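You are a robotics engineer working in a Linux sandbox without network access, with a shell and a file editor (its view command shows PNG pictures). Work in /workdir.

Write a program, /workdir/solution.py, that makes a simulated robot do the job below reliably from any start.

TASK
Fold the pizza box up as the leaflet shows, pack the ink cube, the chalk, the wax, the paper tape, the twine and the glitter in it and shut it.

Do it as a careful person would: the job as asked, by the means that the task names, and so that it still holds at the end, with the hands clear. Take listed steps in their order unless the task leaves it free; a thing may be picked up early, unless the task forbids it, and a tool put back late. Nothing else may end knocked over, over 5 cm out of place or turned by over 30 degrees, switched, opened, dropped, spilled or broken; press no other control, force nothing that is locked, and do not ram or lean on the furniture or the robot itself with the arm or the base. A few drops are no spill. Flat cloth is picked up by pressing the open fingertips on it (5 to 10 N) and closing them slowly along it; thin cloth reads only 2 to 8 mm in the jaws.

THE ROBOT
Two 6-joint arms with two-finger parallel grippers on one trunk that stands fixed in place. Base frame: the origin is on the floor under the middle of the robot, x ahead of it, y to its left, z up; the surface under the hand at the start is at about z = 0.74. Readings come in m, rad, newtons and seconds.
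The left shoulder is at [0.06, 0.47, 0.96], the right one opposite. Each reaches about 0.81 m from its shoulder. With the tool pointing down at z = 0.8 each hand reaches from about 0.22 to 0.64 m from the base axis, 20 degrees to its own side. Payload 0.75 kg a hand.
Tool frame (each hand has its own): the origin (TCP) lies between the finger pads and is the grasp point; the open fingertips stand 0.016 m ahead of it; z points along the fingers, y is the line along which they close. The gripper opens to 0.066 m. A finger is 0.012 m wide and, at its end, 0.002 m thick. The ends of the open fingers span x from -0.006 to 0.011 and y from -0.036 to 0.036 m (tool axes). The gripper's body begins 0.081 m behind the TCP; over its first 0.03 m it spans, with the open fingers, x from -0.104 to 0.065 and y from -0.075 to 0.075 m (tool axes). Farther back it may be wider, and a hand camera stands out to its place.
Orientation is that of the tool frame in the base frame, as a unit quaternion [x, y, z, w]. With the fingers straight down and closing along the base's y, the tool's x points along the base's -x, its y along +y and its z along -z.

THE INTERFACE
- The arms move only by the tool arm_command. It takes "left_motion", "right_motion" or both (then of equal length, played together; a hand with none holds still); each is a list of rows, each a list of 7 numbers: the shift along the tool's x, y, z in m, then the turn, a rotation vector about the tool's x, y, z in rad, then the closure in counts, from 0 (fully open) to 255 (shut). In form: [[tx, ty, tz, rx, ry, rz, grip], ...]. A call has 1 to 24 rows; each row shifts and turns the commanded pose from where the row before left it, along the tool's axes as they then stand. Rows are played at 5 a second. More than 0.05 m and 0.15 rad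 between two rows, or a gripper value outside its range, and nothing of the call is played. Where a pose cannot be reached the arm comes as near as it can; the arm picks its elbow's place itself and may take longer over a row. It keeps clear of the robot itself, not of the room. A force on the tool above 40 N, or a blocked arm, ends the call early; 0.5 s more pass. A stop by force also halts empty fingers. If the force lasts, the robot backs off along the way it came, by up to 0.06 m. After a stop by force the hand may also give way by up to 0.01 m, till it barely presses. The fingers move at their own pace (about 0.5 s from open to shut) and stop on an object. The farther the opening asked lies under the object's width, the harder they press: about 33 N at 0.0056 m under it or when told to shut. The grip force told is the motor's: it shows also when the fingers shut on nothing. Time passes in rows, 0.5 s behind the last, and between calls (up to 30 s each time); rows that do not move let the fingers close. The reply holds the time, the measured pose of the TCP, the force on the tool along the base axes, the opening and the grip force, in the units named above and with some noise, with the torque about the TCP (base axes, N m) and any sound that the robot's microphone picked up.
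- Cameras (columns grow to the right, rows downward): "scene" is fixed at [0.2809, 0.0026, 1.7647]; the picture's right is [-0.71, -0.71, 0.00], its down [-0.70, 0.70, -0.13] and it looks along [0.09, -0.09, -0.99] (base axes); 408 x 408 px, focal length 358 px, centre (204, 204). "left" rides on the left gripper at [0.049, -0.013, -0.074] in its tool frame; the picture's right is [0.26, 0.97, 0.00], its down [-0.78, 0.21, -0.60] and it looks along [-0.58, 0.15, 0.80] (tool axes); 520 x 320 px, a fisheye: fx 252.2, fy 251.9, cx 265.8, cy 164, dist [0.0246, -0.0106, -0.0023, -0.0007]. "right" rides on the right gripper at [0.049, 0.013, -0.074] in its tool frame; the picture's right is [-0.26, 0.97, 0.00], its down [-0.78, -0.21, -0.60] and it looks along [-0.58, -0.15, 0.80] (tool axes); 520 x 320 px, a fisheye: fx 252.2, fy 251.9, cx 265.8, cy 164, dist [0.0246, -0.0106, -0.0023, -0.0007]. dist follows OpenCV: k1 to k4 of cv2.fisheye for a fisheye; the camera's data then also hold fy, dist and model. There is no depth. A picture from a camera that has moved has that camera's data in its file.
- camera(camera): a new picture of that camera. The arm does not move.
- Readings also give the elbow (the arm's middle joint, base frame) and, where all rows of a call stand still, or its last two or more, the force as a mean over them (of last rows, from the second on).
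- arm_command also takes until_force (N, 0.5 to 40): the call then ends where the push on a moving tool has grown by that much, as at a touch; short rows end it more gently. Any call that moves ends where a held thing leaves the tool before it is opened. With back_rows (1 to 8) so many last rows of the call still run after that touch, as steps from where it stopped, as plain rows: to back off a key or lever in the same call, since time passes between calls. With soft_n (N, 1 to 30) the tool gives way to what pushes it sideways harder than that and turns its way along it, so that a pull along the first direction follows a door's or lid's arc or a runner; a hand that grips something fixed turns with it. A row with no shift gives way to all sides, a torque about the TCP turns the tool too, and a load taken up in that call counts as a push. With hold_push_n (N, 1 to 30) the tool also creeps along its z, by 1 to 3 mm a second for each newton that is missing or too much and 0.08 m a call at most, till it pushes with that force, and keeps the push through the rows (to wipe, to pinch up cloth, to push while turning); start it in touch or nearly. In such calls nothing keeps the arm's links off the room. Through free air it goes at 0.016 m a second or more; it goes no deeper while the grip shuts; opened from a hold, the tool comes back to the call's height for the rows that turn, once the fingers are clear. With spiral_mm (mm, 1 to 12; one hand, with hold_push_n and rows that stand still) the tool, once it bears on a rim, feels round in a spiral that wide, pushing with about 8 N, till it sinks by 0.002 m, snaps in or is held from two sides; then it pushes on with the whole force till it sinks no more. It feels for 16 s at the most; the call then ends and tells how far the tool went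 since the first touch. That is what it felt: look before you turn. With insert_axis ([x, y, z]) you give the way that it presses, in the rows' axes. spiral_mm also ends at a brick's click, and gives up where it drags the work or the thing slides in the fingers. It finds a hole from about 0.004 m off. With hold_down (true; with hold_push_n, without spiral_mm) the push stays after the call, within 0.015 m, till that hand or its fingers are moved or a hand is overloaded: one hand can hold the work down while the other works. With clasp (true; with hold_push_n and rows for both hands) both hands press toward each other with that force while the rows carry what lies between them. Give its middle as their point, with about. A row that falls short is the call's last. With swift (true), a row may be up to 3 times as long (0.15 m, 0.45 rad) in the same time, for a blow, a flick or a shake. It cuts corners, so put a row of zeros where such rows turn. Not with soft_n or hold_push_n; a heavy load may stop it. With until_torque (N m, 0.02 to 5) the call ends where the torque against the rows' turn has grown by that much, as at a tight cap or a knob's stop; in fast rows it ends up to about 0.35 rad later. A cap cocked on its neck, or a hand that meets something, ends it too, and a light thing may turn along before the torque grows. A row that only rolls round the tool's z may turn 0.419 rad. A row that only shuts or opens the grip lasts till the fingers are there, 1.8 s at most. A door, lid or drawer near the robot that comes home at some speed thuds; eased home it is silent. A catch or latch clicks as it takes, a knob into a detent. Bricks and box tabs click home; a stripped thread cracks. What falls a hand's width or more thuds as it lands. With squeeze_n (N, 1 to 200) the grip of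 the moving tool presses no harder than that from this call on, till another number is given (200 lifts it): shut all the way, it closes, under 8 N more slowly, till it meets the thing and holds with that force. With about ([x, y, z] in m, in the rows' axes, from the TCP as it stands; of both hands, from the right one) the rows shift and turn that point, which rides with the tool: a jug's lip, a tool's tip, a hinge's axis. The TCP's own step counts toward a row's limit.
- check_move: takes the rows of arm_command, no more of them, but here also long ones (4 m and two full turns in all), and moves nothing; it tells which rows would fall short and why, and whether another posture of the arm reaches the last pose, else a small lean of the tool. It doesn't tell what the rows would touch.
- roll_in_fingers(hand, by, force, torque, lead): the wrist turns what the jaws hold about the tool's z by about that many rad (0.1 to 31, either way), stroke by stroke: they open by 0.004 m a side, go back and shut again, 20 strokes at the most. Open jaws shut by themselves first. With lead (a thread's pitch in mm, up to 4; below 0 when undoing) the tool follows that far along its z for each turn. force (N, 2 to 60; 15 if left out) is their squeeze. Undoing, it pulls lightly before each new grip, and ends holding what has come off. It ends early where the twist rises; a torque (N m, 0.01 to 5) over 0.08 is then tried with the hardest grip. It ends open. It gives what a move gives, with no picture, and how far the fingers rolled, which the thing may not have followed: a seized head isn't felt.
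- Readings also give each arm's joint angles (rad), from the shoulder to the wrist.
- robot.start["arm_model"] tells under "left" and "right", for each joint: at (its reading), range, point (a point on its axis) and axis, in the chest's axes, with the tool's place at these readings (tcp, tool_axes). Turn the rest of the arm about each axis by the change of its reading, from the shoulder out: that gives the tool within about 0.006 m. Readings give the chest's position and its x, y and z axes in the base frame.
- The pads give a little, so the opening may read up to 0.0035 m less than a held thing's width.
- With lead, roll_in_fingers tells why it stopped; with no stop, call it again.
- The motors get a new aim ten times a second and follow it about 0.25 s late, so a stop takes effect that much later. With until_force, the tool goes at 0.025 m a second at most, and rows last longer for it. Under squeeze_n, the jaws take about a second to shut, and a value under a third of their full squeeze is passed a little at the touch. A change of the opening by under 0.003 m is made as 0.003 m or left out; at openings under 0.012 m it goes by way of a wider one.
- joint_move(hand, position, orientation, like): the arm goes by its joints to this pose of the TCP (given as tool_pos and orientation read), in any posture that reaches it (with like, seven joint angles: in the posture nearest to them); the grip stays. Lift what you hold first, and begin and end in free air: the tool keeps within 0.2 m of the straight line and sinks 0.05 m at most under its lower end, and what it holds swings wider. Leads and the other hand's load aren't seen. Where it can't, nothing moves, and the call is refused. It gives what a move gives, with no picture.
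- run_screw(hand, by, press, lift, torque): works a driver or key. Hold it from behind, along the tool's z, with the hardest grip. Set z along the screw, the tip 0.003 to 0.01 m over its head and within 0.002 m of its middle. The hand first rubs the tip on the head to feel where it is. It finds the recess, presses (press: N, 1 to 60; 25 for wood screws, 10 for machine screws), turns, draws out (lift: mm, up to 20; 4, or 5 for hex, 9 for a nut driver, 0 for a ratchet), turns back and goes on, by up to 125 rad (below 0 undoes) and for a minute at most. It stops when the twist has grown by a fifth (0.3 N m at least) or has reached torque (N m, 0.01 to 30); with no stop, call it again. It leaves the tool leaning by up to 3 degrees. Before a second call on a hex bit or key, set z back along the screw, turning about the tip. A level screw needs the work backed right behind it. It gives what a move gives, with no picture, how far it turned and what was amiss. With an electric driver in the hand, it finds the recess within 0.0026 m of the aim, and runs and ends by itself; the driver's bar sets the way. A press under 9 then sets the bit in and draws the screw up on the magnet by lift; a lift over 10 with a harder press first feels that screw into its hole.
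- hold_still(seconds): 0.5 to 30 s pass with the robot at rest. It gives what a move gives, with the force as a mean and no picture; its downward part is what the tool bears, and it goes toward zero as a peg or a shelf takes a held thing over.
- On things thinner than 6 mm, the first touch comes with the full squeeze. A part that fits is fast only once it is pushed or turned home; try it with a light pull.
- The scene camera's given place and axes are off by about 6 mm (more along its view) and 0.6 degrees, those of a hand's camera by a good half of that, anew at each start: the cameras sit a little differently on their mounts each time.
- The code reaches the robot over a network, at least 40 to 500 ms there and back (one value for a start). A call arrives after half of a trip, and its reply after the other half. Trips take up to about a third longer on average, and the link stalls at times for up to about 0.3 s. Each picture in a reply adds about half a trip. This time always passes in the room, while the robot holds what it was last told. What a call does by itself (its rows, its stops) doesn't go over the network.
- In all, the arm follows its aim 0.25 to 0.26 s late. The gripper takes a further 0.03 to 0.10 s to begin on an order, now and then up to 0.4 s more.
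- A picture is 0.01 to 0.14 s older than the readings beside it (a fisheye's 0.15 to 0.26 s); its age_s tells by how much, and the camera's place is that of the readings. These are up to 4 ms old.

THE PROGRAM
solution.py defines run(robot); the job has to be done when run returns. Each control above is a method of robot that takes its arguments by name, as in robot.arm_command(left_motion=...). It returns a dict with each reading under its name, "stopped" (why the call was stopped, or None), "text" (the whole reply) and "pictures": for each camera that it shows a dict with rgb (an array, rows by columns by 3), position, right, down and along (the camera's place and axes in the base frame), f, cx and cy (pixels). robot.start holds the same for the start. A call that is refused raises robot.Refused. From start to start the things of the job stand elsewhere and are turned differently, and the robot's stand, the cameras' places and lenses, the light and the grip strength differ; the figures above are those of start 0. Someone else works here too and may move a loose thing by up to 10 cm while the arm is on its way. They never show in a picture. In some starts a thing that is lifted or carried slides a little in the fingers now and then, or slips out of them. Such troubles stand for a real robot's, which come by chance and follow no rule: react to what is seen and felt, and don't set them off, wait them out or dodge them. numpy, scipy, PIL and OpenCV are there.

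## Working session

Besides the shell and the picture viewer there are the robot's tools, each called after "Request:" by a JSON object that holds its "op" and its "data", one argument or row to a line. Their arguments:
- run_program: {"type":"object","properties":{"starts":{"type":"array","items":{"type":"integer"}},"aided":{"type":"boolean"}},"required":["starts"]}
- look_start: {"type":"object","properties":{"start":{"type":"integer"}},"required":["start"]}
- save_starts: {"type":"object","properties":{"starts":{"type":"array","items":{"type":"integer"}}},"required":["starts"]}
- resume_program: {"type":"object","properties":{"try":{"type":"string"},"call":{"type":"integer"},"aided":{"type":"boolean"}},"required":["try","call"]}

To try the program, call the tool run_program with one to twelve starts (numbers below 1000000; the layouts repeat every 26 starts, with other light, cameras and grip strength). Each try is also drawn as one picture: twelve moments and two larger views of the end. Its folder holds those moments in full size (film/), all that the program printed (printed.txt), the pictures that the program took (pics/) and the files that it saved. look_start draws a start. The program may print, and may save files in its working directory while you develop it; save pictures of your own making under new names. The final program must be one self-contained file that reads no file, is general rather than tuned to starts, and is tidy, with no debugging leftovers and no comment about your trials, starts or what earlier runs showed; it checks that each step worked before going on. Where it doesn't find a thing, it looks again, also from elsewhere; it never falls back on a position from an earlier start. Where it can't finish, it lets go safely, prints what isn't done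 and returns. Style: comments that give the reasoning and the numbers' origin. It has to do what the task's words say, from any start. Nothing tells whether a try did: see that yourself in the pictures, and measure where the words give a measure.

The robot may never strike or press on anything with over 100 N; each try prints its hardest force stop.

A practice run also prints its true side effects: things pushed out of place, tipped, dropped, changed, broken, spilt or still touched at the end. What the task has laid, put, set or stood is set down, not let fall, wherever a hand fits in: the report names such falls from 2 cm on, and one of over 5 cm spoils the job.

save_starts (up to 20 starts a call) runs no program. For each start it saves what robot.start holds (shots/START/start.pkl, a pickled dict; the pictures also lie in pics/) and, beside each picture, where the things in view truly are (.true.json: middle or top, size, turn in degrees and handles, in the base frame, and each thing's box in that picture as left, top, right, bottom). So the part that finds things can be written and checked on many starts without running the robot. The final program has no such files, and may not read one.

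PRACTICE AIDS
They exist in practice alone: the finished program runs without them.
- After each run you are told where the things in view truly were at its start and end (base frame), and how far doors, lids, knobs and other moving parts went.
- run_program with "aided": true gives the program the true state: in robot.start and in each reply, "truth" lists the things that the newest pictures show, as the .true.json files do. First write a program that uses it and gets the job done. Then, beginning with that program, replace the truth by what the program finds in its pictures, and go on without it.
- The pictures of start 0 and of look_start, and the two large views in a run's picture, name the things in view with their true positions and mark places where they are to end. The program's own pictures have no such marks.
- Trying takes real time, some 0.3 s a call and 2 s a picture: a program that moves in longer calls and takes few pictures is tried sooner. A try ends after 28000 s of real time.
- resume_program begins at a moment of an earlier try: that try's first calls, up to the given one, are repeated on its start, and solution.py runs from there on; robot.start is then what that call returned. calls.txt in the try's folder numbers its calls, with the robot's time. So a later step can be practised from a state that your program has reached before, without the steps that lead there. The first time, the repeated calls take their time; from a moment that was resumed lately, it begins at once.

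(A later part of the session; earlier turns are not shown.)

```bash
cd /workdir && ls && cat src/85_pack.py
```

```text
__pycache__
an1.py
an2.py
an3.py
an4.py
an5.py
an6.py
an7.py
boxm.py
cam0.py
cams.py
dry.py
e1.py
e2.py
ed.py
ex
f2a.txt
f2b.txt
f_a.txt
f_b.txt
fake.py
fake1.txt
fake2.py
final.sh
fits.pkl
held.py
homes.py
kin.py
last.sh
lay.py
leaf2.py
leaf3.py
lg.sh
lib0.py
lifts.py
mk.sh
mont.py
nr.py
nr2.py
obl.py
odd.png
odd2.png
odd3.png
odd4.png
old
par.sh
pics
pics.py
rl.sh
runs
seg.sh
shots
solution.py
solution_116.py
solution_118.py
src
src_073
src_077
src_085
src_086
src_090
src_092
src_099
src_110
src_116
src_117
src_118
src_old
start0
t1.py
t10.py
t11.py
t12.py
t13.py
t14.py
t15.py
t16.py
t17.py
t18.py
t2.py
t20.py
t21.py
t22.py
t22.sh
t23.py
t24.py
t25.py
t26.py
t27.py
t28.py
t29.py
t3.py
t30.py
t31.py
t32.py
t33.py
t34.py
t35.py
t36.py
t37.py
t4.py
t40.py
t41.py
t5.py
t6.py
t7.py
t8.py
t9.py
t_ik.py
t_lay.py
t_plan.py
top.py
tum.py
v
v57.png
v76.py
vt.py


# ---------------------------------------------------------------- packing

# Six places on the floor (mm) that leave a finger's room between the things and to the walls.
SLOTS = list(product((-22, 34), (-50, 0, 50)))
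Errand = namedtuple("Errand", "arm grasp via place slot")


def grasps(seen):
    """Ways (price, aim) to take a thing by its sides. The tool leans only about the line of the jaws, so that the pads
    lie flat on it. The tips go 6 mm below its middle, which keeps them 3 mm over what it stands on, and the jaws leave
    it 4 mm a side."""
    shape, options = seen.shape, []
    if shape.width:
        jaws = [(seen.yaw + a, shape.width if a % 180 else shape.length) for a in range(0, 360, 180 if on_edge(shape) else 90)]
    else:
        jaws = [(a, shape.length) for a in range(0, 360, 30)]
    for (yaw, size), lean in product(jaws, (0, -15, 15, -30, 30)):
        R = about(toward(yaw), lean) @ attitude(0, 0, yaw - 90)
        tip = seen.foot + UP * shape.height / 2 * MM - R[:, 2] * (6 * MM - TIP_HALF * abs(R[2, 0])) / R[2, 2]
        options.append((abs(lean) / 150 + (size - min(size for _, size in jaws)) / 40, Aim(tip, R, (size + 8) * MM)))
    return options


class Packer(Folder):

    SURE = 0.72                          # in a hand's picture true sightings score 0.8 (in glare 0.65), false ones 0.6
    CARRY = 0.06                         # a thing's underside over the table: the walls' 41 mm, the 15 that it can slide, and 4

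    def __init__(self, robot):
        super().__init__(robot)
        self.spent = {thing: [] for thing in THINGS}     # the tool's axes in the grasps that have been begun

    def make_room(self):
        """Midway between the arms, where they can shut the box, they can also fill it. It is best slid while empty."""
        self.let_go()
        with suppress(NoRoom):
            self.arrange(self.lid_strokes(), centred=True)

    def on_ground(self, point):
        """The point on the table, a board or the box's floor that lies under this one."""
        on_board = any(cv2.pointPolygonTest(np.float32(corners[:, :2]), tuple(point[:2]), False) > 0 for corners in self.boards)
        in_box = depth_in("floor", self.box.local(point)) > 0
        return np.array([*point[:2], TABLE_Z + (CARD if in_box else BOARD[2] if on_board else 0)])

    def sight(self, view, colours, thing, near, radius, any_shape=False):
        """Look for a thing around a point in a hand's picture, and tell whether it is there. Right at the point less
        evidence will do. A tumbled shape has to fit clearly better than the upright one."""
        taken = [seen.foot for other, seen in self.things.items() if other != thing and seen.score > 0]
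        shapes, found = [thing] + tumbled(thing) if any_shape else [self.things[thing].shape], []
        for shape in shapes:
            there, around = (find_thing(view, colours, shape, self.on_ground(near), reach, taken) for reach in (0.015, radius))
            if self.on_ground(around.foot)[2] != around.foot[2]:
                around = find_thing(view, colours, shape, self.on_ground(around.foot), 0.03, taken)
            found += [there._replace(score=there.score + 0.15 * (shape == self.things[thing].shape)), around]
        seen = max(found, key=lambda sighting: sighting.score + 0.1 * (sighting.shape == thing))
        if seen.score > self.SURE:
            self.note(thing, seen)
        return seen.score > self.SURE

    def glance(self, arm):
        picture, colours = self.shoot(arm.name)
        return self.estimate.view(arm.name, picture), colours

    def seek(self, thing):
        """Find a thing from near by: where it was, in the box and beside it, on the boards, and all over the table.
        What a wall hides from one hand the other may see."""
        places = ([self.things[thing].foot] + [self.box.at(0, y, 0) for y in (0, 140, -140)] + [corners.mean(0) for corners in self.boards]
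                  + [np.array([x, y, TABLE_Z]) for x in (0.28, 0.48) for y in (0.2, -0.2, 0.38, -0.38)])
        for place in places:
            nearest = self.nearest_arm(place)
            for arm in [nearest, self.hands.other(nearest)][:1 + (abs(place[1]) < 0.15)]:
                with suppress(Failed):
                    self.turn_to(arm, self.on_ground(place), 0.12)
                    if self.sight(*self.glance(arm), thing, place, 0.16, any_shape=True):
                        return
        raise Failed("it is not to be found")

    def free_slots(self, thing):
        taken = [self.box.local(seen.foot)[:2] for other, seen in self.things.items() if other != thing]
        return [slot for slot in SLOTS if all(np.linalg.norm(place - slot) > 40 for place in taken)]

    def carried(self, grasp, via, place, foot):
        """The corners of the way on which a thing, taken where its underside is at `foot`, gets over its place."""
        start = raised(grasp, TABLE_Z + self.CARRY - foot[2])
        end = raised(place, self.CARRY - CARD)
        return [start] + [Aim(np.r_[point[:2], end.p[2]], end.R, end.width) for point in via] + [end]

    def errands(self, thing, arm, grasp):
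        """Ways (price, errand) to bring a thing from this grasp to a free place. Each arm fills its own side first,
        and the one that is nearer to the box leaves the near places to the other. A thing on edge is set down aslant,
        so that it tips onto its face; that moves it by a centimetre."""
        box, seen = self.box, self.things[thing]
        shape, beside = seen.shape, box.at(-10, np.copysign(135, box.local(seen.foot)[1]), 0)
        held = grasp.p - seen.foot - UP * shape.height / 2 * MM
        turns_tried, tilts = wrap(box.yaw - seen.yaw, 90) + np.arange(-135, 136, 15), (-45, 45) if on_edge(shape) else (0,)
        for slot, degrees, tilt, via in product(self.free_slots(thing), turns_tried, tilts, ([], [beside])):
            R = about(UP, degrees) @ about(grasp.R[:, 1], tilt)
            middle = box.at(*slot, 3 + (shape.height + shape.width * bool(tilt)) * R[2, 2] / 2) - R[:, 2] * [0.016, 0.016, 0]
            askew = abs(wrap(seen.yaw + degrees - box.yaw, 90)) if thing.width else 0
            selfish = (slot[0] < 0) * np.clip(10 * arm.side * box.origin[1], 0, 0.3)
            yield ((50 - slot[1] * arm.side) / 100 + selfish + abs(degrees) / 600 + askew / 100 + 0.1 * len(via),
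                   Errand(arm, grasp, via, Aim(middle + R @ held, R @ grasp.R, grasp.width), slot))

    def plan_errand(self, thing):
        """The cost of the roomiest way to bring a thing into the box, and that errand; or None."""
        foot, best = self.things[thing].foot, (2 * NO_ROOM, None)
        walls = [name for name in NAMES if name not in carried_by("back")]
        around = self.clutter(thing) + [Obstacle(self.box.standing(walls), 0.006, -0.001),
                                        Obstacle(self.box.standing(carried_by("back")), 0.025, 0.004)]

        def cost(errand, limit):
            way = through(self.carried(errand.grasp, errand.via, errand.place, foot), 0.04)
            return crowding(errand.arm, [errand.grasp] + way + [errand.place], around, limit)

        # After a grasp has failed, one that is turned from it by over 20 degrees escapes the same glare and the same snag.
        options = [(price + 0.4 * sum(np.trace(R.T @ aim.R) > 2.88 for R in self.spent[thing]), aim)
                   for price, aim in grasps(self.things[thing])]
        for arm in self.arms:
            for price, grasp in cheapest(options, lambda aim, limit: crowding(arm, [raised(aim, 0.06), aim], around, limit), 10):
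                for more, errand in cheapest(self.errands(thing, arm, grasp), cost, 1, min(NO_ROOM, best[0] - price)):
                    best = (price + more, errand)
        return best

    def make_way(self, thing):
        """Slide the box to where a thing can be brought into it. What is most often in the way is the open lid."""
        box, foot = self.box, self.things[thing].foot
        lid = corners_of(box.standing(carried_by("back")))

        def cost(move):
            with self.estimate.supposing(move):
                return self.plan_errand(thing)[0]

        slide = self.best_slide(lambda moves: -4 * np.linalg.norm(slid(lid, box, moves)[..., :2] - foot[:2], axis=-1).min(1).clip(0, 0.2),
                                cost, 2 * NO_ROOM)
        if slide is None:
            raise NoRoom("no hand can bring it into the box")
        self.slide(slide)

    def hover(self, thing):
        """Bring a hand over a thing, till a last look finds it where the grasp was planned. Gives the errand."""
        for _ in range(5):
            planned, (_, errand) = self.things[thing], self.plan_errand(thing)
            if errand is None:
                with suppress(Failed):                   # it may not be quite where it is believed
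                    self.seek(thing)
                if self.plan_errand(thing)[1] is None:
                    self.make_way(thing)
                continue
            self.park(self.hands.other(errand.arm))
            self.travel(errand.arm, backed(errand.grasp, 0.06)._replace(width=OPEN))
            if not self.sight(*self.glance(errand.arm), thing, planned.foot, 0.12):
                self.spent[thing].append(errand.grasp.R)
                self.seek(thing)
                continue
            seen = self.things[thing]
            turned = wrap(seen.yaw - planned.yaw, 90 if seen.shape.width == seen.shape.length else 180)
            if np.linalg.norm(seen.foot - planned.foot) < 0.012 and abs(turned) < 12:
                R = about(UP, turned)
                return errand._replace(grasp=errand.grasp._replace(p=seen.foot + R @ (errand.grasp.p - planned.foot), R=R @ errand.grasp.R))
        raise Failed("it is never where it was just seen")

    def pick(self, thing, errand):
        hands, arm, grasp = self.hands, errand.arm, errand.grasp
        self.spent[thing].append(grasp.R)
        others = self.obstacles(self.box, but=thing)
        _, (wide,) = roomiest(arm, [(-more * 10, [grasp._replace(width=grasp.width + more)]) for more in (0.02, 0.01, 0)], others, np.inf)
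        hands.move(arm, backed(wide, 0.026), step=0.012, rest=1)
        seen = self.things[thing]
        last = find_thing(*self.glance(arm), seen.shape, seen.foot, 0.015)
        if last.score < 0.4 or np.linalg.norm(last.foot - seen.foot) > 0.008:
            raise Failed("it is no longer there")
        hands.move(arm, wide, step=0.005, rest=1)
        if arm.now.p[2] - wide.p[2] > 0.008:
            raise Failed("a finger has landed on it")
        hands.follow({arm: [grasp._replace(width=0.0)]}, rest=5, squeeze_n=12)       # N; the things weigh a few grams
        if abs(arm.opening + 0.009 - grasp.width) > 0.007:
            raise Failed("the fingers did not get it")

    def set_down(self, arm, place):
        """Lower what the hand holds till it stands, whether or not it has slid in the fingers, and let go."""
        touch = raised(place._replace(width=0.0), -0.002)
        self.hands.follow({arm: line(arm.goal, raised(touch, 0.012), 0.012) + line(raised(touch, 0.012), touch, 0.003)}, rest=1)
        self.hands.follow({arm: [touch._replace(width=arm.opening + 0.008)]}, rest=2)
        self.hands.move(arm, backed(arm.goal, 0.02), raised(backed(arm.goal, 0.02), 0.03), step=0.008, squeeze_n=200)
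        self.hands.move(arm, raised(arm.goal._replace(width=OPEN), 0.01), rest=2)

    def pack(self, thing):
        self.let_go()
        errand = self.hover(thing)
        hands, arm, box, seen = self.hands, errand.arm, self.box, self.things[thing]
        self.pick(thing, errand)
        way = [aim._replace(width=0.0) for aim in self.carried(errand.grasp, errand.via, errand.place, seen.foot)]
        held = errand.grasp.p - seen.foot
        try:
            hands.follow({arm: line(arm.goal, way[0], 0.01) + through(way, 0.02)}, rest=1)
            self.estimate.drift(arm)
            self.estimate.loosen(0.002, 1)
            if not self.look(arm):
                raise Failed("the box is not to be made out")
            self.set_down(arm, box.carry([errand.place], self.box)[0])
        except (Failed, hands.robot.Refused):
            if arm.opening > 0.01:
                self.set_down(arm, arm.now._replace(p=self.on_ground(arm.now.p) + UP * held[2]))
            raise
        finally:
            self.stowed.pop(thing, None)
            self.loose[thing] = seen._replace(foot=self.on_ground(arm.now.p), score=0)
        self.estimate.loosen(0.002, 1)
        self.look(arm)
        if not self.sight(*self.glance(arm), thing, self.box.at(*errand.slot, 3), 0.05):
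            self.seek(thing)

    def take_stock(self):
        """Before the lid hides them, see that each thing is still where it belongs; one that is not is packed again."""
        arm = self.nearest_arm(self.box.origin)
        self.turn_to(arm, self.box.origin, 0.12)
        self.look(arm)
        view, colours = self.glance(arm)
        for thing in THINGS:
            if not self.sight(view, colours, thing, self.things[thing].foot, 0.02):
                self.seek(thing)
        for thing in THINGS:
            if not self.packed(thing):
                self.pack(thing)
                raise Failed(f"the {thing.name} had to be put in its place again")
```

```bash
cd /workdir && cat ex/drop.py && cat par.sh && cat mk.sh && cat final.sh && cat tum.py && cat src/90_run.py
```

```text
def run(robot):
    import json
    P = json.load(open("/workdir/ex/par.json"))
    d = "/workdir/runs/" + P["run"]
    job = resume_job(robot, f"{d}/at{P['at']:04d}.pkl")
    job.__dict__.setdefault("spent", {thing: [] for thing in THINGS})
    H = job.hands
    offs = dict(zip([t.name for t in THINGS], eval(P["code"])))
    old = Packer.pick
    def pick(self, thing, errand):
        old(self, thing, errand)
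        off = offs.pop(thing.name, None)
        if off is None: return
        arm, seen = errand.arm, self.things[thing]
        way = [aim._replace(width=0.0) for aim in self.carried(errand.grasp, errand.via, errand.place, seen.foot)]
        way = through(way, 0.002)
        k = next(i for i, a in enumerate(way) if abs(self.box.local(a.p)[1]) < 85 + off)
        H.follow({arm: line(arm.goal, way[0], 0.01) + way[:k:8] + [way[k]]}, rest=1)
        H.follow({arm: [way[k]._replace(width=OPEN)]}, rest=5)
        self.glance(arm)
        log("DROPPED", thing.name, off, H.robot.truth.get(thing.name))
        self.loose[thing] = seen._replace(foot=self.on_ground(arm.now.p), score=0)
        raise Failed("dropped")
    Packer.pick = pick
    job.TRIES = P.get("tries", 2)
    steps = job.steps(job.arms)
    for s in steps:
        if s.what.startswith("pack"):
            job.carry_out(s)
    if P["last"]:
        go_on(job, "see that", P["last"])
#!/bin/bash
# usage: par.sh run at cam first last code tries
python3 - "$@" <<'P'
import sys,json
a=sys.argv[1:]+['']*7
json.dump(dict(run=a[0],at=int(a[1]),cam=int(a[2]),first=a[3],last=a[4] or None,code=a[5],tries=int(a[6] or 2)),open('/workdir/ex/par.json','w'))
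P
./mk.sh ex/t2.py
#!/bin/bash
# usage: mk.sh experiment.py  -> solution.py
cd /workdir; cat src/[0-9]*.py src/dbg.py "$@" > solution.py; python3 -m py_compile solution.py
#!/bin/bash
cd /workdir; cat src/[0-9]*.py > solution.py; python3 -m py_compile solution.py; wc solution.py
from lay import *
import sys
run=sys.argv[1]
W=shop(int(run.split('start')[1])%26,Job); E=W.estimate
casts={"left":[],"right":[],"scene":[]}
for f in sorted(glob.glob(f'runs/{run}/cam*.pkl')):
    cam,pic,known,truth,mean,cov=pickle.load(open(f,'rb'))
    C=Colours(pic,casts[cam])
    if cam=='scene': continue
    E.believe(mean,cov); v=E.view(cam,pic)
    for t in THINGS:
        if t.name in truth and truth[t.name][4]>5:
            tr=truth[t.name]; near=W.on_ground(np.array(tr[:3]))
            uv=v.project(np.array(tr[:3]))
            if not(20<uv[0]<500 and 10<uv[1]<300): continue
            out=[find_thing(v,C,s,near,0.05) for s in [t]+tumbled(t)]
            print(f[-8:-4],t.name,'tilt',tr[4],'yaw',tr[3],uv.round(),[(s.shape[1:4],round(float(s.score),2),(1000*(s.foot-near))[:2].round().tolist(),round(s.yaw)) for s in out])


# ---------------------------------------------------------------- the job

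# What is to be done, how, the test of whether it is, and the creases to look for again after a mishap.
Step = namedtuple("Step", "what act done sought")


class Job(Packer):

    TRIES = 6

    def bent_to(self, least):
        return lambda: all(self.box.angles[name] >= degrees for name, degrees in least.items())

    def flap_step(self, what, name, arms, stations, wanted, least):
        return Step(f"fold the {what} up", partial(self.fold_flap, name, arms, stations, wanted),
                    self.bent_to({name: least}), states({name: range(0, 130, 3)}))

    def ear_step(self, ear, arm):
        name, side = ear + arm.mark, "side" + arm.mark
        return Step(f"fold the {arm.name} {ear} in", partial(self.fold_ear, name, arm),
                    self.bent_to({name: 75, side: 72}), states({name: range(-12, 110, 8), side: range(60, 91, 6)}))

    def steps(self, arms):
        """The leaflet's steps, with the packing before the last; of each pair that of the first arm comes first."""
        anywhere, rolled = (0, -25, 25, -50, 50), self.bent_to({"front": 80, "top": 70, "inner": 70})
        return (
            [self.flap_step(arm.name + " side", "side" + arm.mark, [arm], anywhere, 84, 75) for arm in arms]
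            + [self.ear_step(ear, arm) for arm in arms for ear in ("front ear", "back ear")]
            + [Step("raise the front wall", self.raise_front, self.bent_to({"front": 30}), RAISED),
               Step("roll the front wall over and lock it", self.roll_front, lambda: self.clicked() and rolled(), ROLLED + UNROLLED)]
            # A wing that leans outward would land on the side wall. The flap is to press against the front wall.
            + [self.flap_step(arm.name + " wing", "wing" + arm.mark, [arm], (184, 164, 204), 95, 88) for arm in arms]
            + [self.flap_step("lid's flap", "flap", self.arms, anywhere, 64, 55),
               Step("raise the back wall", self.raise_back, self.bent_to({"back": 30}), OPENED),
               Step("make room for the lid", self.make_room, None, OPENED)]
            + [Step(f"pack the {thing.name}", partial(self.pack, thing), partial(self.packed, thing), OPENED) for thing in THINGS]
            + [Step("see that all is in the box", self.take_stock, None, OPENED),
               Step("shut the lid", self.shut_lid, self.is_shut, SHUT + UNSHUT)])

    def get_bearings(self):
        for arm in self.arms:
            self.hands.jump(arm, self.home(arm))
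        self.survey()
        self.calibrate()
        self.survey()

    def carry_out(self, step):
        """Do a step till it is seen to be done; after each mishap, with the hands withdrawn, look at everything anew."""
        for count in range(self.TRIES):
            try:
                if count and step.sought:
                    self.measure(step.sought)
                elif count:
                    self.withdraw()
                    self.survey()
                if not (step.done and step.done()):
                    step.act()
                if not step.done or step.done():
                    return True
                print(f"{step.what}: not as it should be yet")
            except (Failed, self.hands.robot.Refused) as why:
                print(f"{step.what}: {why}")
        return False

    def do(self):
        """Gives the steps that are not done."""
        if not self.carry_out(Step("find the box and the things", self.get_bearings, None, None)):
            return self.steps(self.arms)
        # The side that is folded second has the first in the way of the holding hand, so the easier one comes first.
        steps = self.steps(sorted(self.arms, key=lambda arm: self.plan(self.box, FlapStroke.options([arm], "side" + arm.mark, 147, (0,))).total))
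        while steps and self.carry_out(steps[0]):
            steps.pop(0)
        return steps


def run(robot):
    job = Job(robot)
    left = job.do()
    job.withdraw()
    with suppress(Failed, robot.Refused):
        job.park_both()
    print("Not done: " + "; ".join(step.what for step in left) if left else "The box is folded, packed and shut.")
```

```bash
cd /workdir && grep -n "tumbled\|on_edge\|rim_of" src/*.py && cat src/42_top.py
```

```text
src/42_top.py:114:Sighting = namedtuple("Sighting", "score foot yaw shape")      # foot: the middle of the underside; shape: see tumbled
src/42_top.py:117:def tumbled(thing):
src/42_top.py:125:def on_edge(shape):
src/42_top.py:141:def rim_of(seen):
src/60_strokes.py:111:    def on_edge(self, box, degrees, force=0.0, off=0.0, lift=0.0):
src/60_strokes.py:156:        end = self.arm.run_on(self.on_edge(box, 20, self.grip(20), lift=8))
src/60_strokes.py:161:        return [raised(start, 0.04), start, self.on_edge(box, 5, self.grip(5))] + [self.behind(box, a) for a in np.linspace(45, self.end, 4)]
src/60_strokes.py:228:        return ([raised(start, 0.04), start, self.on_edge(box, 5, self.grip(5)), self.pinning(box, 4)]
src/70_job.py:24:        things = [seen.foot + share * rim_of(seen) + UP * seen.shape.height * MM
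src/70_job.py:205:        rim = self.box.local(seen.foot + rim_of(seen))
src/80_fold.py:28:        beside = stroke.on_edge(box, 0, off=0.004)
src/80_fold.py:30:        across = [beside] * 2 + [stroke.on_edge(box, 0, off=0.002)] + [stroke.on_edge(box, 0, f) for f in (0, 3, 6, 8)]
src/80_fold.py:31:        across += [stroke.on_edge(box, 2, f) for f in np.linspace(10, stroke.grip(0), 3)]
src/80_fold.py:50:            arm.set_out(stroke.on_edge(box, angle - 6, off=-run_on))
src/80_fold.py:51:            self.push(arm, [stroke.on_edge(box, angle + 3, stroke.grip(angle - level), -run_on, lift)] * 2)
src/80_fold.py:60:            self.push(arm, [stroke.on_edge(box, a, f, -run_on) for a, f in back] + [stroke.on_edge(box, 10, off=0.004)])
src/80_fold.py:61:        self.hands.move(arm, raised(stroke.on_edge(box, 0, off=0.004), 0.04 + 0.01 * lost), rest=1)
src/85_pack.py:16:        jaws = [(seen.yaw + a, shape.width if a % 180 else shape.length) for a in range(0, 360, 180 if on_edge(shape) else 90)]
src/85_pack.py:49:        evidence will do. A tumbled shape has to fit clearly better than the upright one."""
src/85_pack.py:51:        shapes, found = [thing] + tumbled(thing) if any_shape else [self.things[thing].shape], []
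src/85_pack.py:97:        turns_tried, tilts = wrap(box.yaw - seen.yaw, 90) + np.arange(-135, 136, 15), (-45, 45) if on_edge(shape) else (0,)


# ---------------------------------------------------------------- the table from above

BOARD = np.array([0.24, 0.085, 0.008])   # the two boards that the things lie on, as measured in pictures


class Chart:
    """A picture redrawn as the map of a level plane: columns along x, rows along y, one every `step` metres."""

    def __init__(self, view, z=TABLE_Z, low=(0.12, -0.62), high=(0.92, 0.62), step=0.003):
        self.view, self.z, self.low, self.step = view, z, np.array(low), step
        x, y = (np.arange(a, b, step) for a, b in zip(low, high))
        self.points = np.stack(np.broadcast_arrays(x, y[:, None], z), -1)
        self.uv = view.project(self.points)

    def of(self, image):
        return sample(image, self.uv)

    def cells(self, points):
        """Where points at any height show on the map."""
        eye = self.view.position
        on_plane = eye + (points - eye) * (eye[2] - self.z) / (eye[2] - points[..., 2:])
        return (on_plane[..., :2] - self.low) / self.step

    def mask(self, outlines):
        mask = np.zeros(self.uv.shape[:2], np.uint8)
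        for outline in outlines:
            cv2.fillPoly(mask, [np.int32(np.round(self.cells(outline) * 8))], 1, shift=3)
        return mask

    def match(self, evidence, outlines, pivot, turns_tried):
        """The move (x, y, degrees about the pivot) that best lays a shape on evidence between 1 (for it) and -1
        (against it), with nothing for it in a margin around; the score of that move, and that of none."""
        best, still = (-np.inf, None), 0.0
        for degrees in turns_tried:
            mask = self.mask([(outline - pivot) @ about(UP, degrees).T + pivot for outline in outlines])
            wider = cv2.dilate(mask, disc(4))
            x, y, width, height = cv2.boundingRect(wider)
            kernel = np.float32(2.0 * mask - wider)[y:y + height, x:x + width] / wider.sum()
            scores = cv2.filter2D(evidence, -1, kernel, borderType=cv2.BORDER_CONSTANT)
            here = np.array([x + width // 2, y + height // 2])
            _, score, _, there = cv2.minMaxLoc(scores)
            best = max(best, (score, [*(there - here) * self.step, degrees]), key=lambda pair: pair[0])
            still = scores[here[1], here[0]] if degrees == 0 else still
        return np.array(best[1]), best[0], still


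def box_outlines(box):
    return [box.on(name, RINGS[name]) for name in NAMES]


def find_box(view, colours, box, turns_tried):
    """The move that lays the box best on what is pink in the scene picture, its score, that of no move, and how much
    pink it then accounts for. Only the last compares between shapes: a shut box fits an open one's lid, too."""
    chart = Chart(view)
    evidence = chart.of(np.clip((colours.pink - 0.17) / 0.1, -1, 1) * colours.free)
    move, score, still = chart.match(evidence, box_outlines(box), box.origin, turns_tried)
    return move, score, still, evidence[chart.mask(box_outlines(box.slid(move))) > 0].sum()


def rectangle(length, width):
    return np.array([(-1, -1, 0), (1, -1, 0), (1, 1, 0), (-1, 1, 0)]) * [length / 2, width / 2, 0]


def find_boards(view, colours):
    """The corners of the two boards' tops. Wood is warmer than the table, and not pink."""
    chart, middle = Chart(view, TABLE_Z + BOARD[2]), np.array([0.45, 0, TABLE_Z + BOARD[2]])
    wood = np.where(colours.pink > 0.17, -1, np.clip((colours.warm - 0.13) / 0.06, -1, 1)) * colours.free
    evidence, boards = chart.of(np.float32(wood)), []
    evidence[chart.points[..., 0] > 0.72] = -1
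    for _ in range(2):
        move, score, _ = chart.match(evidence, [middle + rectangle(*BOARD[:2])], middle, np.arange(-90, 90, 2))
        if score > 0.45:
            boards.append(middle + [*move[:2], 0] + rectangle(*BOARD[:2]) @ about(UP, move[2]).T)
            evidence[chart.mask(boards) > 0] = -1
    return boards


def find_leaflet(view, colours, known):
    """The ends of the leaflet's foot. It is as white as the table, but full of thin dark lines, most of them level."""
    chart = Chart(view)
    lines = cv2.morphologyEx(colours.light, cv2.MORPH_BLACKHAT, disc(2)) / colours.light
    unknown = (cv2.dilate(chart.mask(known), disc(3)) == 0) & (chart.points[..., 0] > 0.5)
    ink = unknown & (chart.of(lines * colours.free) > 0.06)
    parts = cv2.connectedComponents(cv2.dilate(np.uint8(ink), disc(6)))[1]
    sheet = unknown & (parts == np.bincount(parts[ink], minlength=1).argmax())
    strokes, drawings = chart.points[sheet & ink], chart.points[sheet & (chart.of(colours.pink * colours.free) > 0.25)]
    if len(strokes) < 500 or len(drawings) < 100:
        return None

    def sharpness(degrees):
        """Counted along the right direction, the level lines stand out as narrow peaks."""
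        counts = np.convolve(np.bincount(np.int32(strokes @ toward(degrees) / 0.003)), [1, 2, 1])
        return ((counts[2:] - counts[:-2]) ** 2).sum()

    skew = max(range(-30, 31), key=sharpness)
    back, along = toward(skew), toward(skew + 90)
    foot = np.percentile(drawings @ back, 0.3) - 0.022       # the lowest drawing shows this far beyond the foot
    # The sheet leans back by about half its height, and is some 2 cm wider on each side than what is drawn on it.
    normal, rays = back - 0.5 * UP, strokes - view.position
    strokes = view.position + rays * ((foot - 0.5 * TABLE_Z - view.position @ normal) / (rays @ normal))[:, None]
    return [foot * back + end * along + TABLE_Z * UP for end in np.percentile(strokes @ along, [0, 100]) + [-0.025, 0.025]]


# Length, width (0 for a round thing) and height in mm; the colour of the top as log(red / green) and
# log(blue / green); and that of its middle and of its side where they tell it from shade or wood. All as measured in
# pictures. A round thing that stands on edge rolls.
Thing = namedtuple("Thing", "name length width height tint middle side rolls", defaults=[None, None, False])
WHITE, WOOD, PINK = (-0.03, 0.04), (0.08, -0.15), (0.31, 0.07)
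THINGS = [Thing("ink cube", 32, 32, 19, (-0.23, 0.49), WHITE), Thing("chalk", 36, 24, 18, (0.03, -0.62), WHITE),
          Thing("wax", 36, 24, 18, (0.9, 0.07), WHITE), Thing("paper tape", 35, 0, 18, (-0.55, -0.33)),
          Thing("twine", 34, 0, 19, WOOD, WOOD, (0.32, -0.36)), Thing("glitter", 34, 0, 19, (0.19, -0.68), WHITE)]
Sighting = namedtuple("Sighting", "score foot yaw shape")      # foot: the middle of the underside; shape: see tumbled


def tumbled(thing):
    """The other shapes that a thing can show after a fall: upside down, where it has no label, and on edge."""
    across = thing.width or thing.length
    edges = [Thing(thing.name, length, thing.height, height, thing.side or thing.tint, rolls=not thing.width)
             for length, height in {(thing.length, across), (across, thing.length)}]
    return edges + [thing._replace(middle=None)] * (thing.middle == WHITE)


def on_edge(shape):
    return shape.height > shape.width > 0


def top_rim(shape):
    """Points around a shape's top and the outward normals there, from the top's middle and with the length along x."""
    half = shape.length / 2 * MM
    if not shape.width:
        normals = np.array([toward(a) for a in range(0, 360, 15)])
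        return normals * half, normals
    normals = np.repeat([toward(a) for a in range(0, 360, 90)], 6, 0)
    points = normals + np.cross(UP, normals) * np.tile(np.linspace(-0.8, 0.8, 6), 4)[:, None]
    points[:, 2] = np.sqrt(np.maximum(0, 1 - points[:, 0] ** 2)) - 1
    return points * [half, shape.width / 2 * MM, half * shape.rolls], normals


def rim_of(seen):
    return top_rim(seen.shape)[0] @ about(UP, seen.yaw).T


def find_thing(view, colours, thing, near, radius, taken=()):
    """The best sighting of a thing that stands as high as `near`, within `radius` of it and not where others do. It
    scores by the share of the rim that has the thing's colour inside and an edge on it."""
    tint = np.log(colours.rgb[..., ::2] / colours.rgb[..., 1:2])
    pixel = np.linalg.norm(near - view.position) / view.picture["f"]
    # Shade deepens a colour; blur thins it with the label's white or the board's wood, the more so from afar.
    weakest = np.interp(pixel, [1 * MM, 2.5 * MM], [0.6, 0.35])
    shades = [np.multiply(thing.tint, s) + np.multiply(WOOD, (1 - s) * w)
              for s in np.geomspace(weakest, 1.5, 10) for w in ((0, 0.7) if s < 1 else (0,))]
    off = np.min([np.abs(tint - shade).max(-1) / (0.03 + 0.1 * np.linalg.norm(shade)) for shade in shades], 0)
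    alike = np.float32(np.clip(2 - off, 0, 1) * (np.abs(tint - PINK).max(-1) > 0.08))
    logs, top = np.float32(np.log(colours.rgb)), thing.height * MM * UP

    def shows(colour, points):
        return np.clip(2 - np.abs(sample(tint, view.project(points)) - colour).max(-1) / 0.1, 0, 1)

    def edge_at(rims, gaps):
        inner, outer = (sample(logs, view.project(rims + way * gaps)) for way in (-1, 1))
        return np.abs(outer - inner).max(-1) * (outer[..., 0] > 0)

    def scores(feet, yaw, gap):
        points, normals = (part @ about(UP, yaw).T for part in top_rim(thing))
        rims = feet[:, None] + points
        facing = ((view.position - rims) * normals).sum(-1) / np.linalg.norm(view.position - near)
        # Glare can bleach all of a top but its rounded edge.
        inside = np.maximum(*(sample(alike, view.project(rims + top - normals * max(mm * MM, pixel))) for mm in (0.9, 2.5)))
        edge = np.maximum(edge_at(rims + top, gap * normals), edge_at(rims, gap * normals) * (facing > 0))
        score = (inside * edge ** 2 / (edge ** 2 + 0.05 ** 2)).mean(1)
        if thing.middle and pixel < 1.5 * MM:
            score *= 0.5 + 0.5 * shows(thing.middle, feet[:, None] + top + 0.2 * points[::4]).mean(1)
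        if thing.side and pixel < 1.5 * MM:
            weights = np.clip(facing / 0.1 - 1, 0, 1)
            score *= 0.5 + 0.5 * ((weights * shows(thing.side, rims + top / 2)).sum(1) + 0.8) / (weights.sum(1) + 1)
        for other in taken:
            score *= np.linalg.norm((feet - other)[:, :2], axis=1) > 0.02
        return score

    def best(feet, yaws, gap):
        table = np.array([scores(feet, yaw, max(gap, pixel)) for yaw in yaws])
        i, j = np.unravel_index(table.argmax(), table.shape)
        return Sighting(table[i, j], feet[j], yaws[i], thing)

    chart = Chart(view, near[2] + top[2], near[:2] - radius, near[:2] + radius)
    yaws = np.arange(0, 180, 15) if thing.width else [0]
    patch = cv2.blur(chart.of(alike), (11, 11)) - 0.7 * cv2.blur(chart.of(alike), (21, 21))
    likely = np.argsort(-patch, axis=None)[:6000 // len(yaws)]
    found = best(chart.points.reshape(-1, 3)[likely] - top, yaws, 2 * MM)
    for step in (1.5, 0.5):
        around = np.array([(x, y, 0) for x, y in product(range(-2, 3), repeat=2)]) * step * MM
        found = best(found.foot + around, found.yaw + 3 * step * np.arange(-2, 3) if thing.width else [0], 1.2 * MM)
    return found
```

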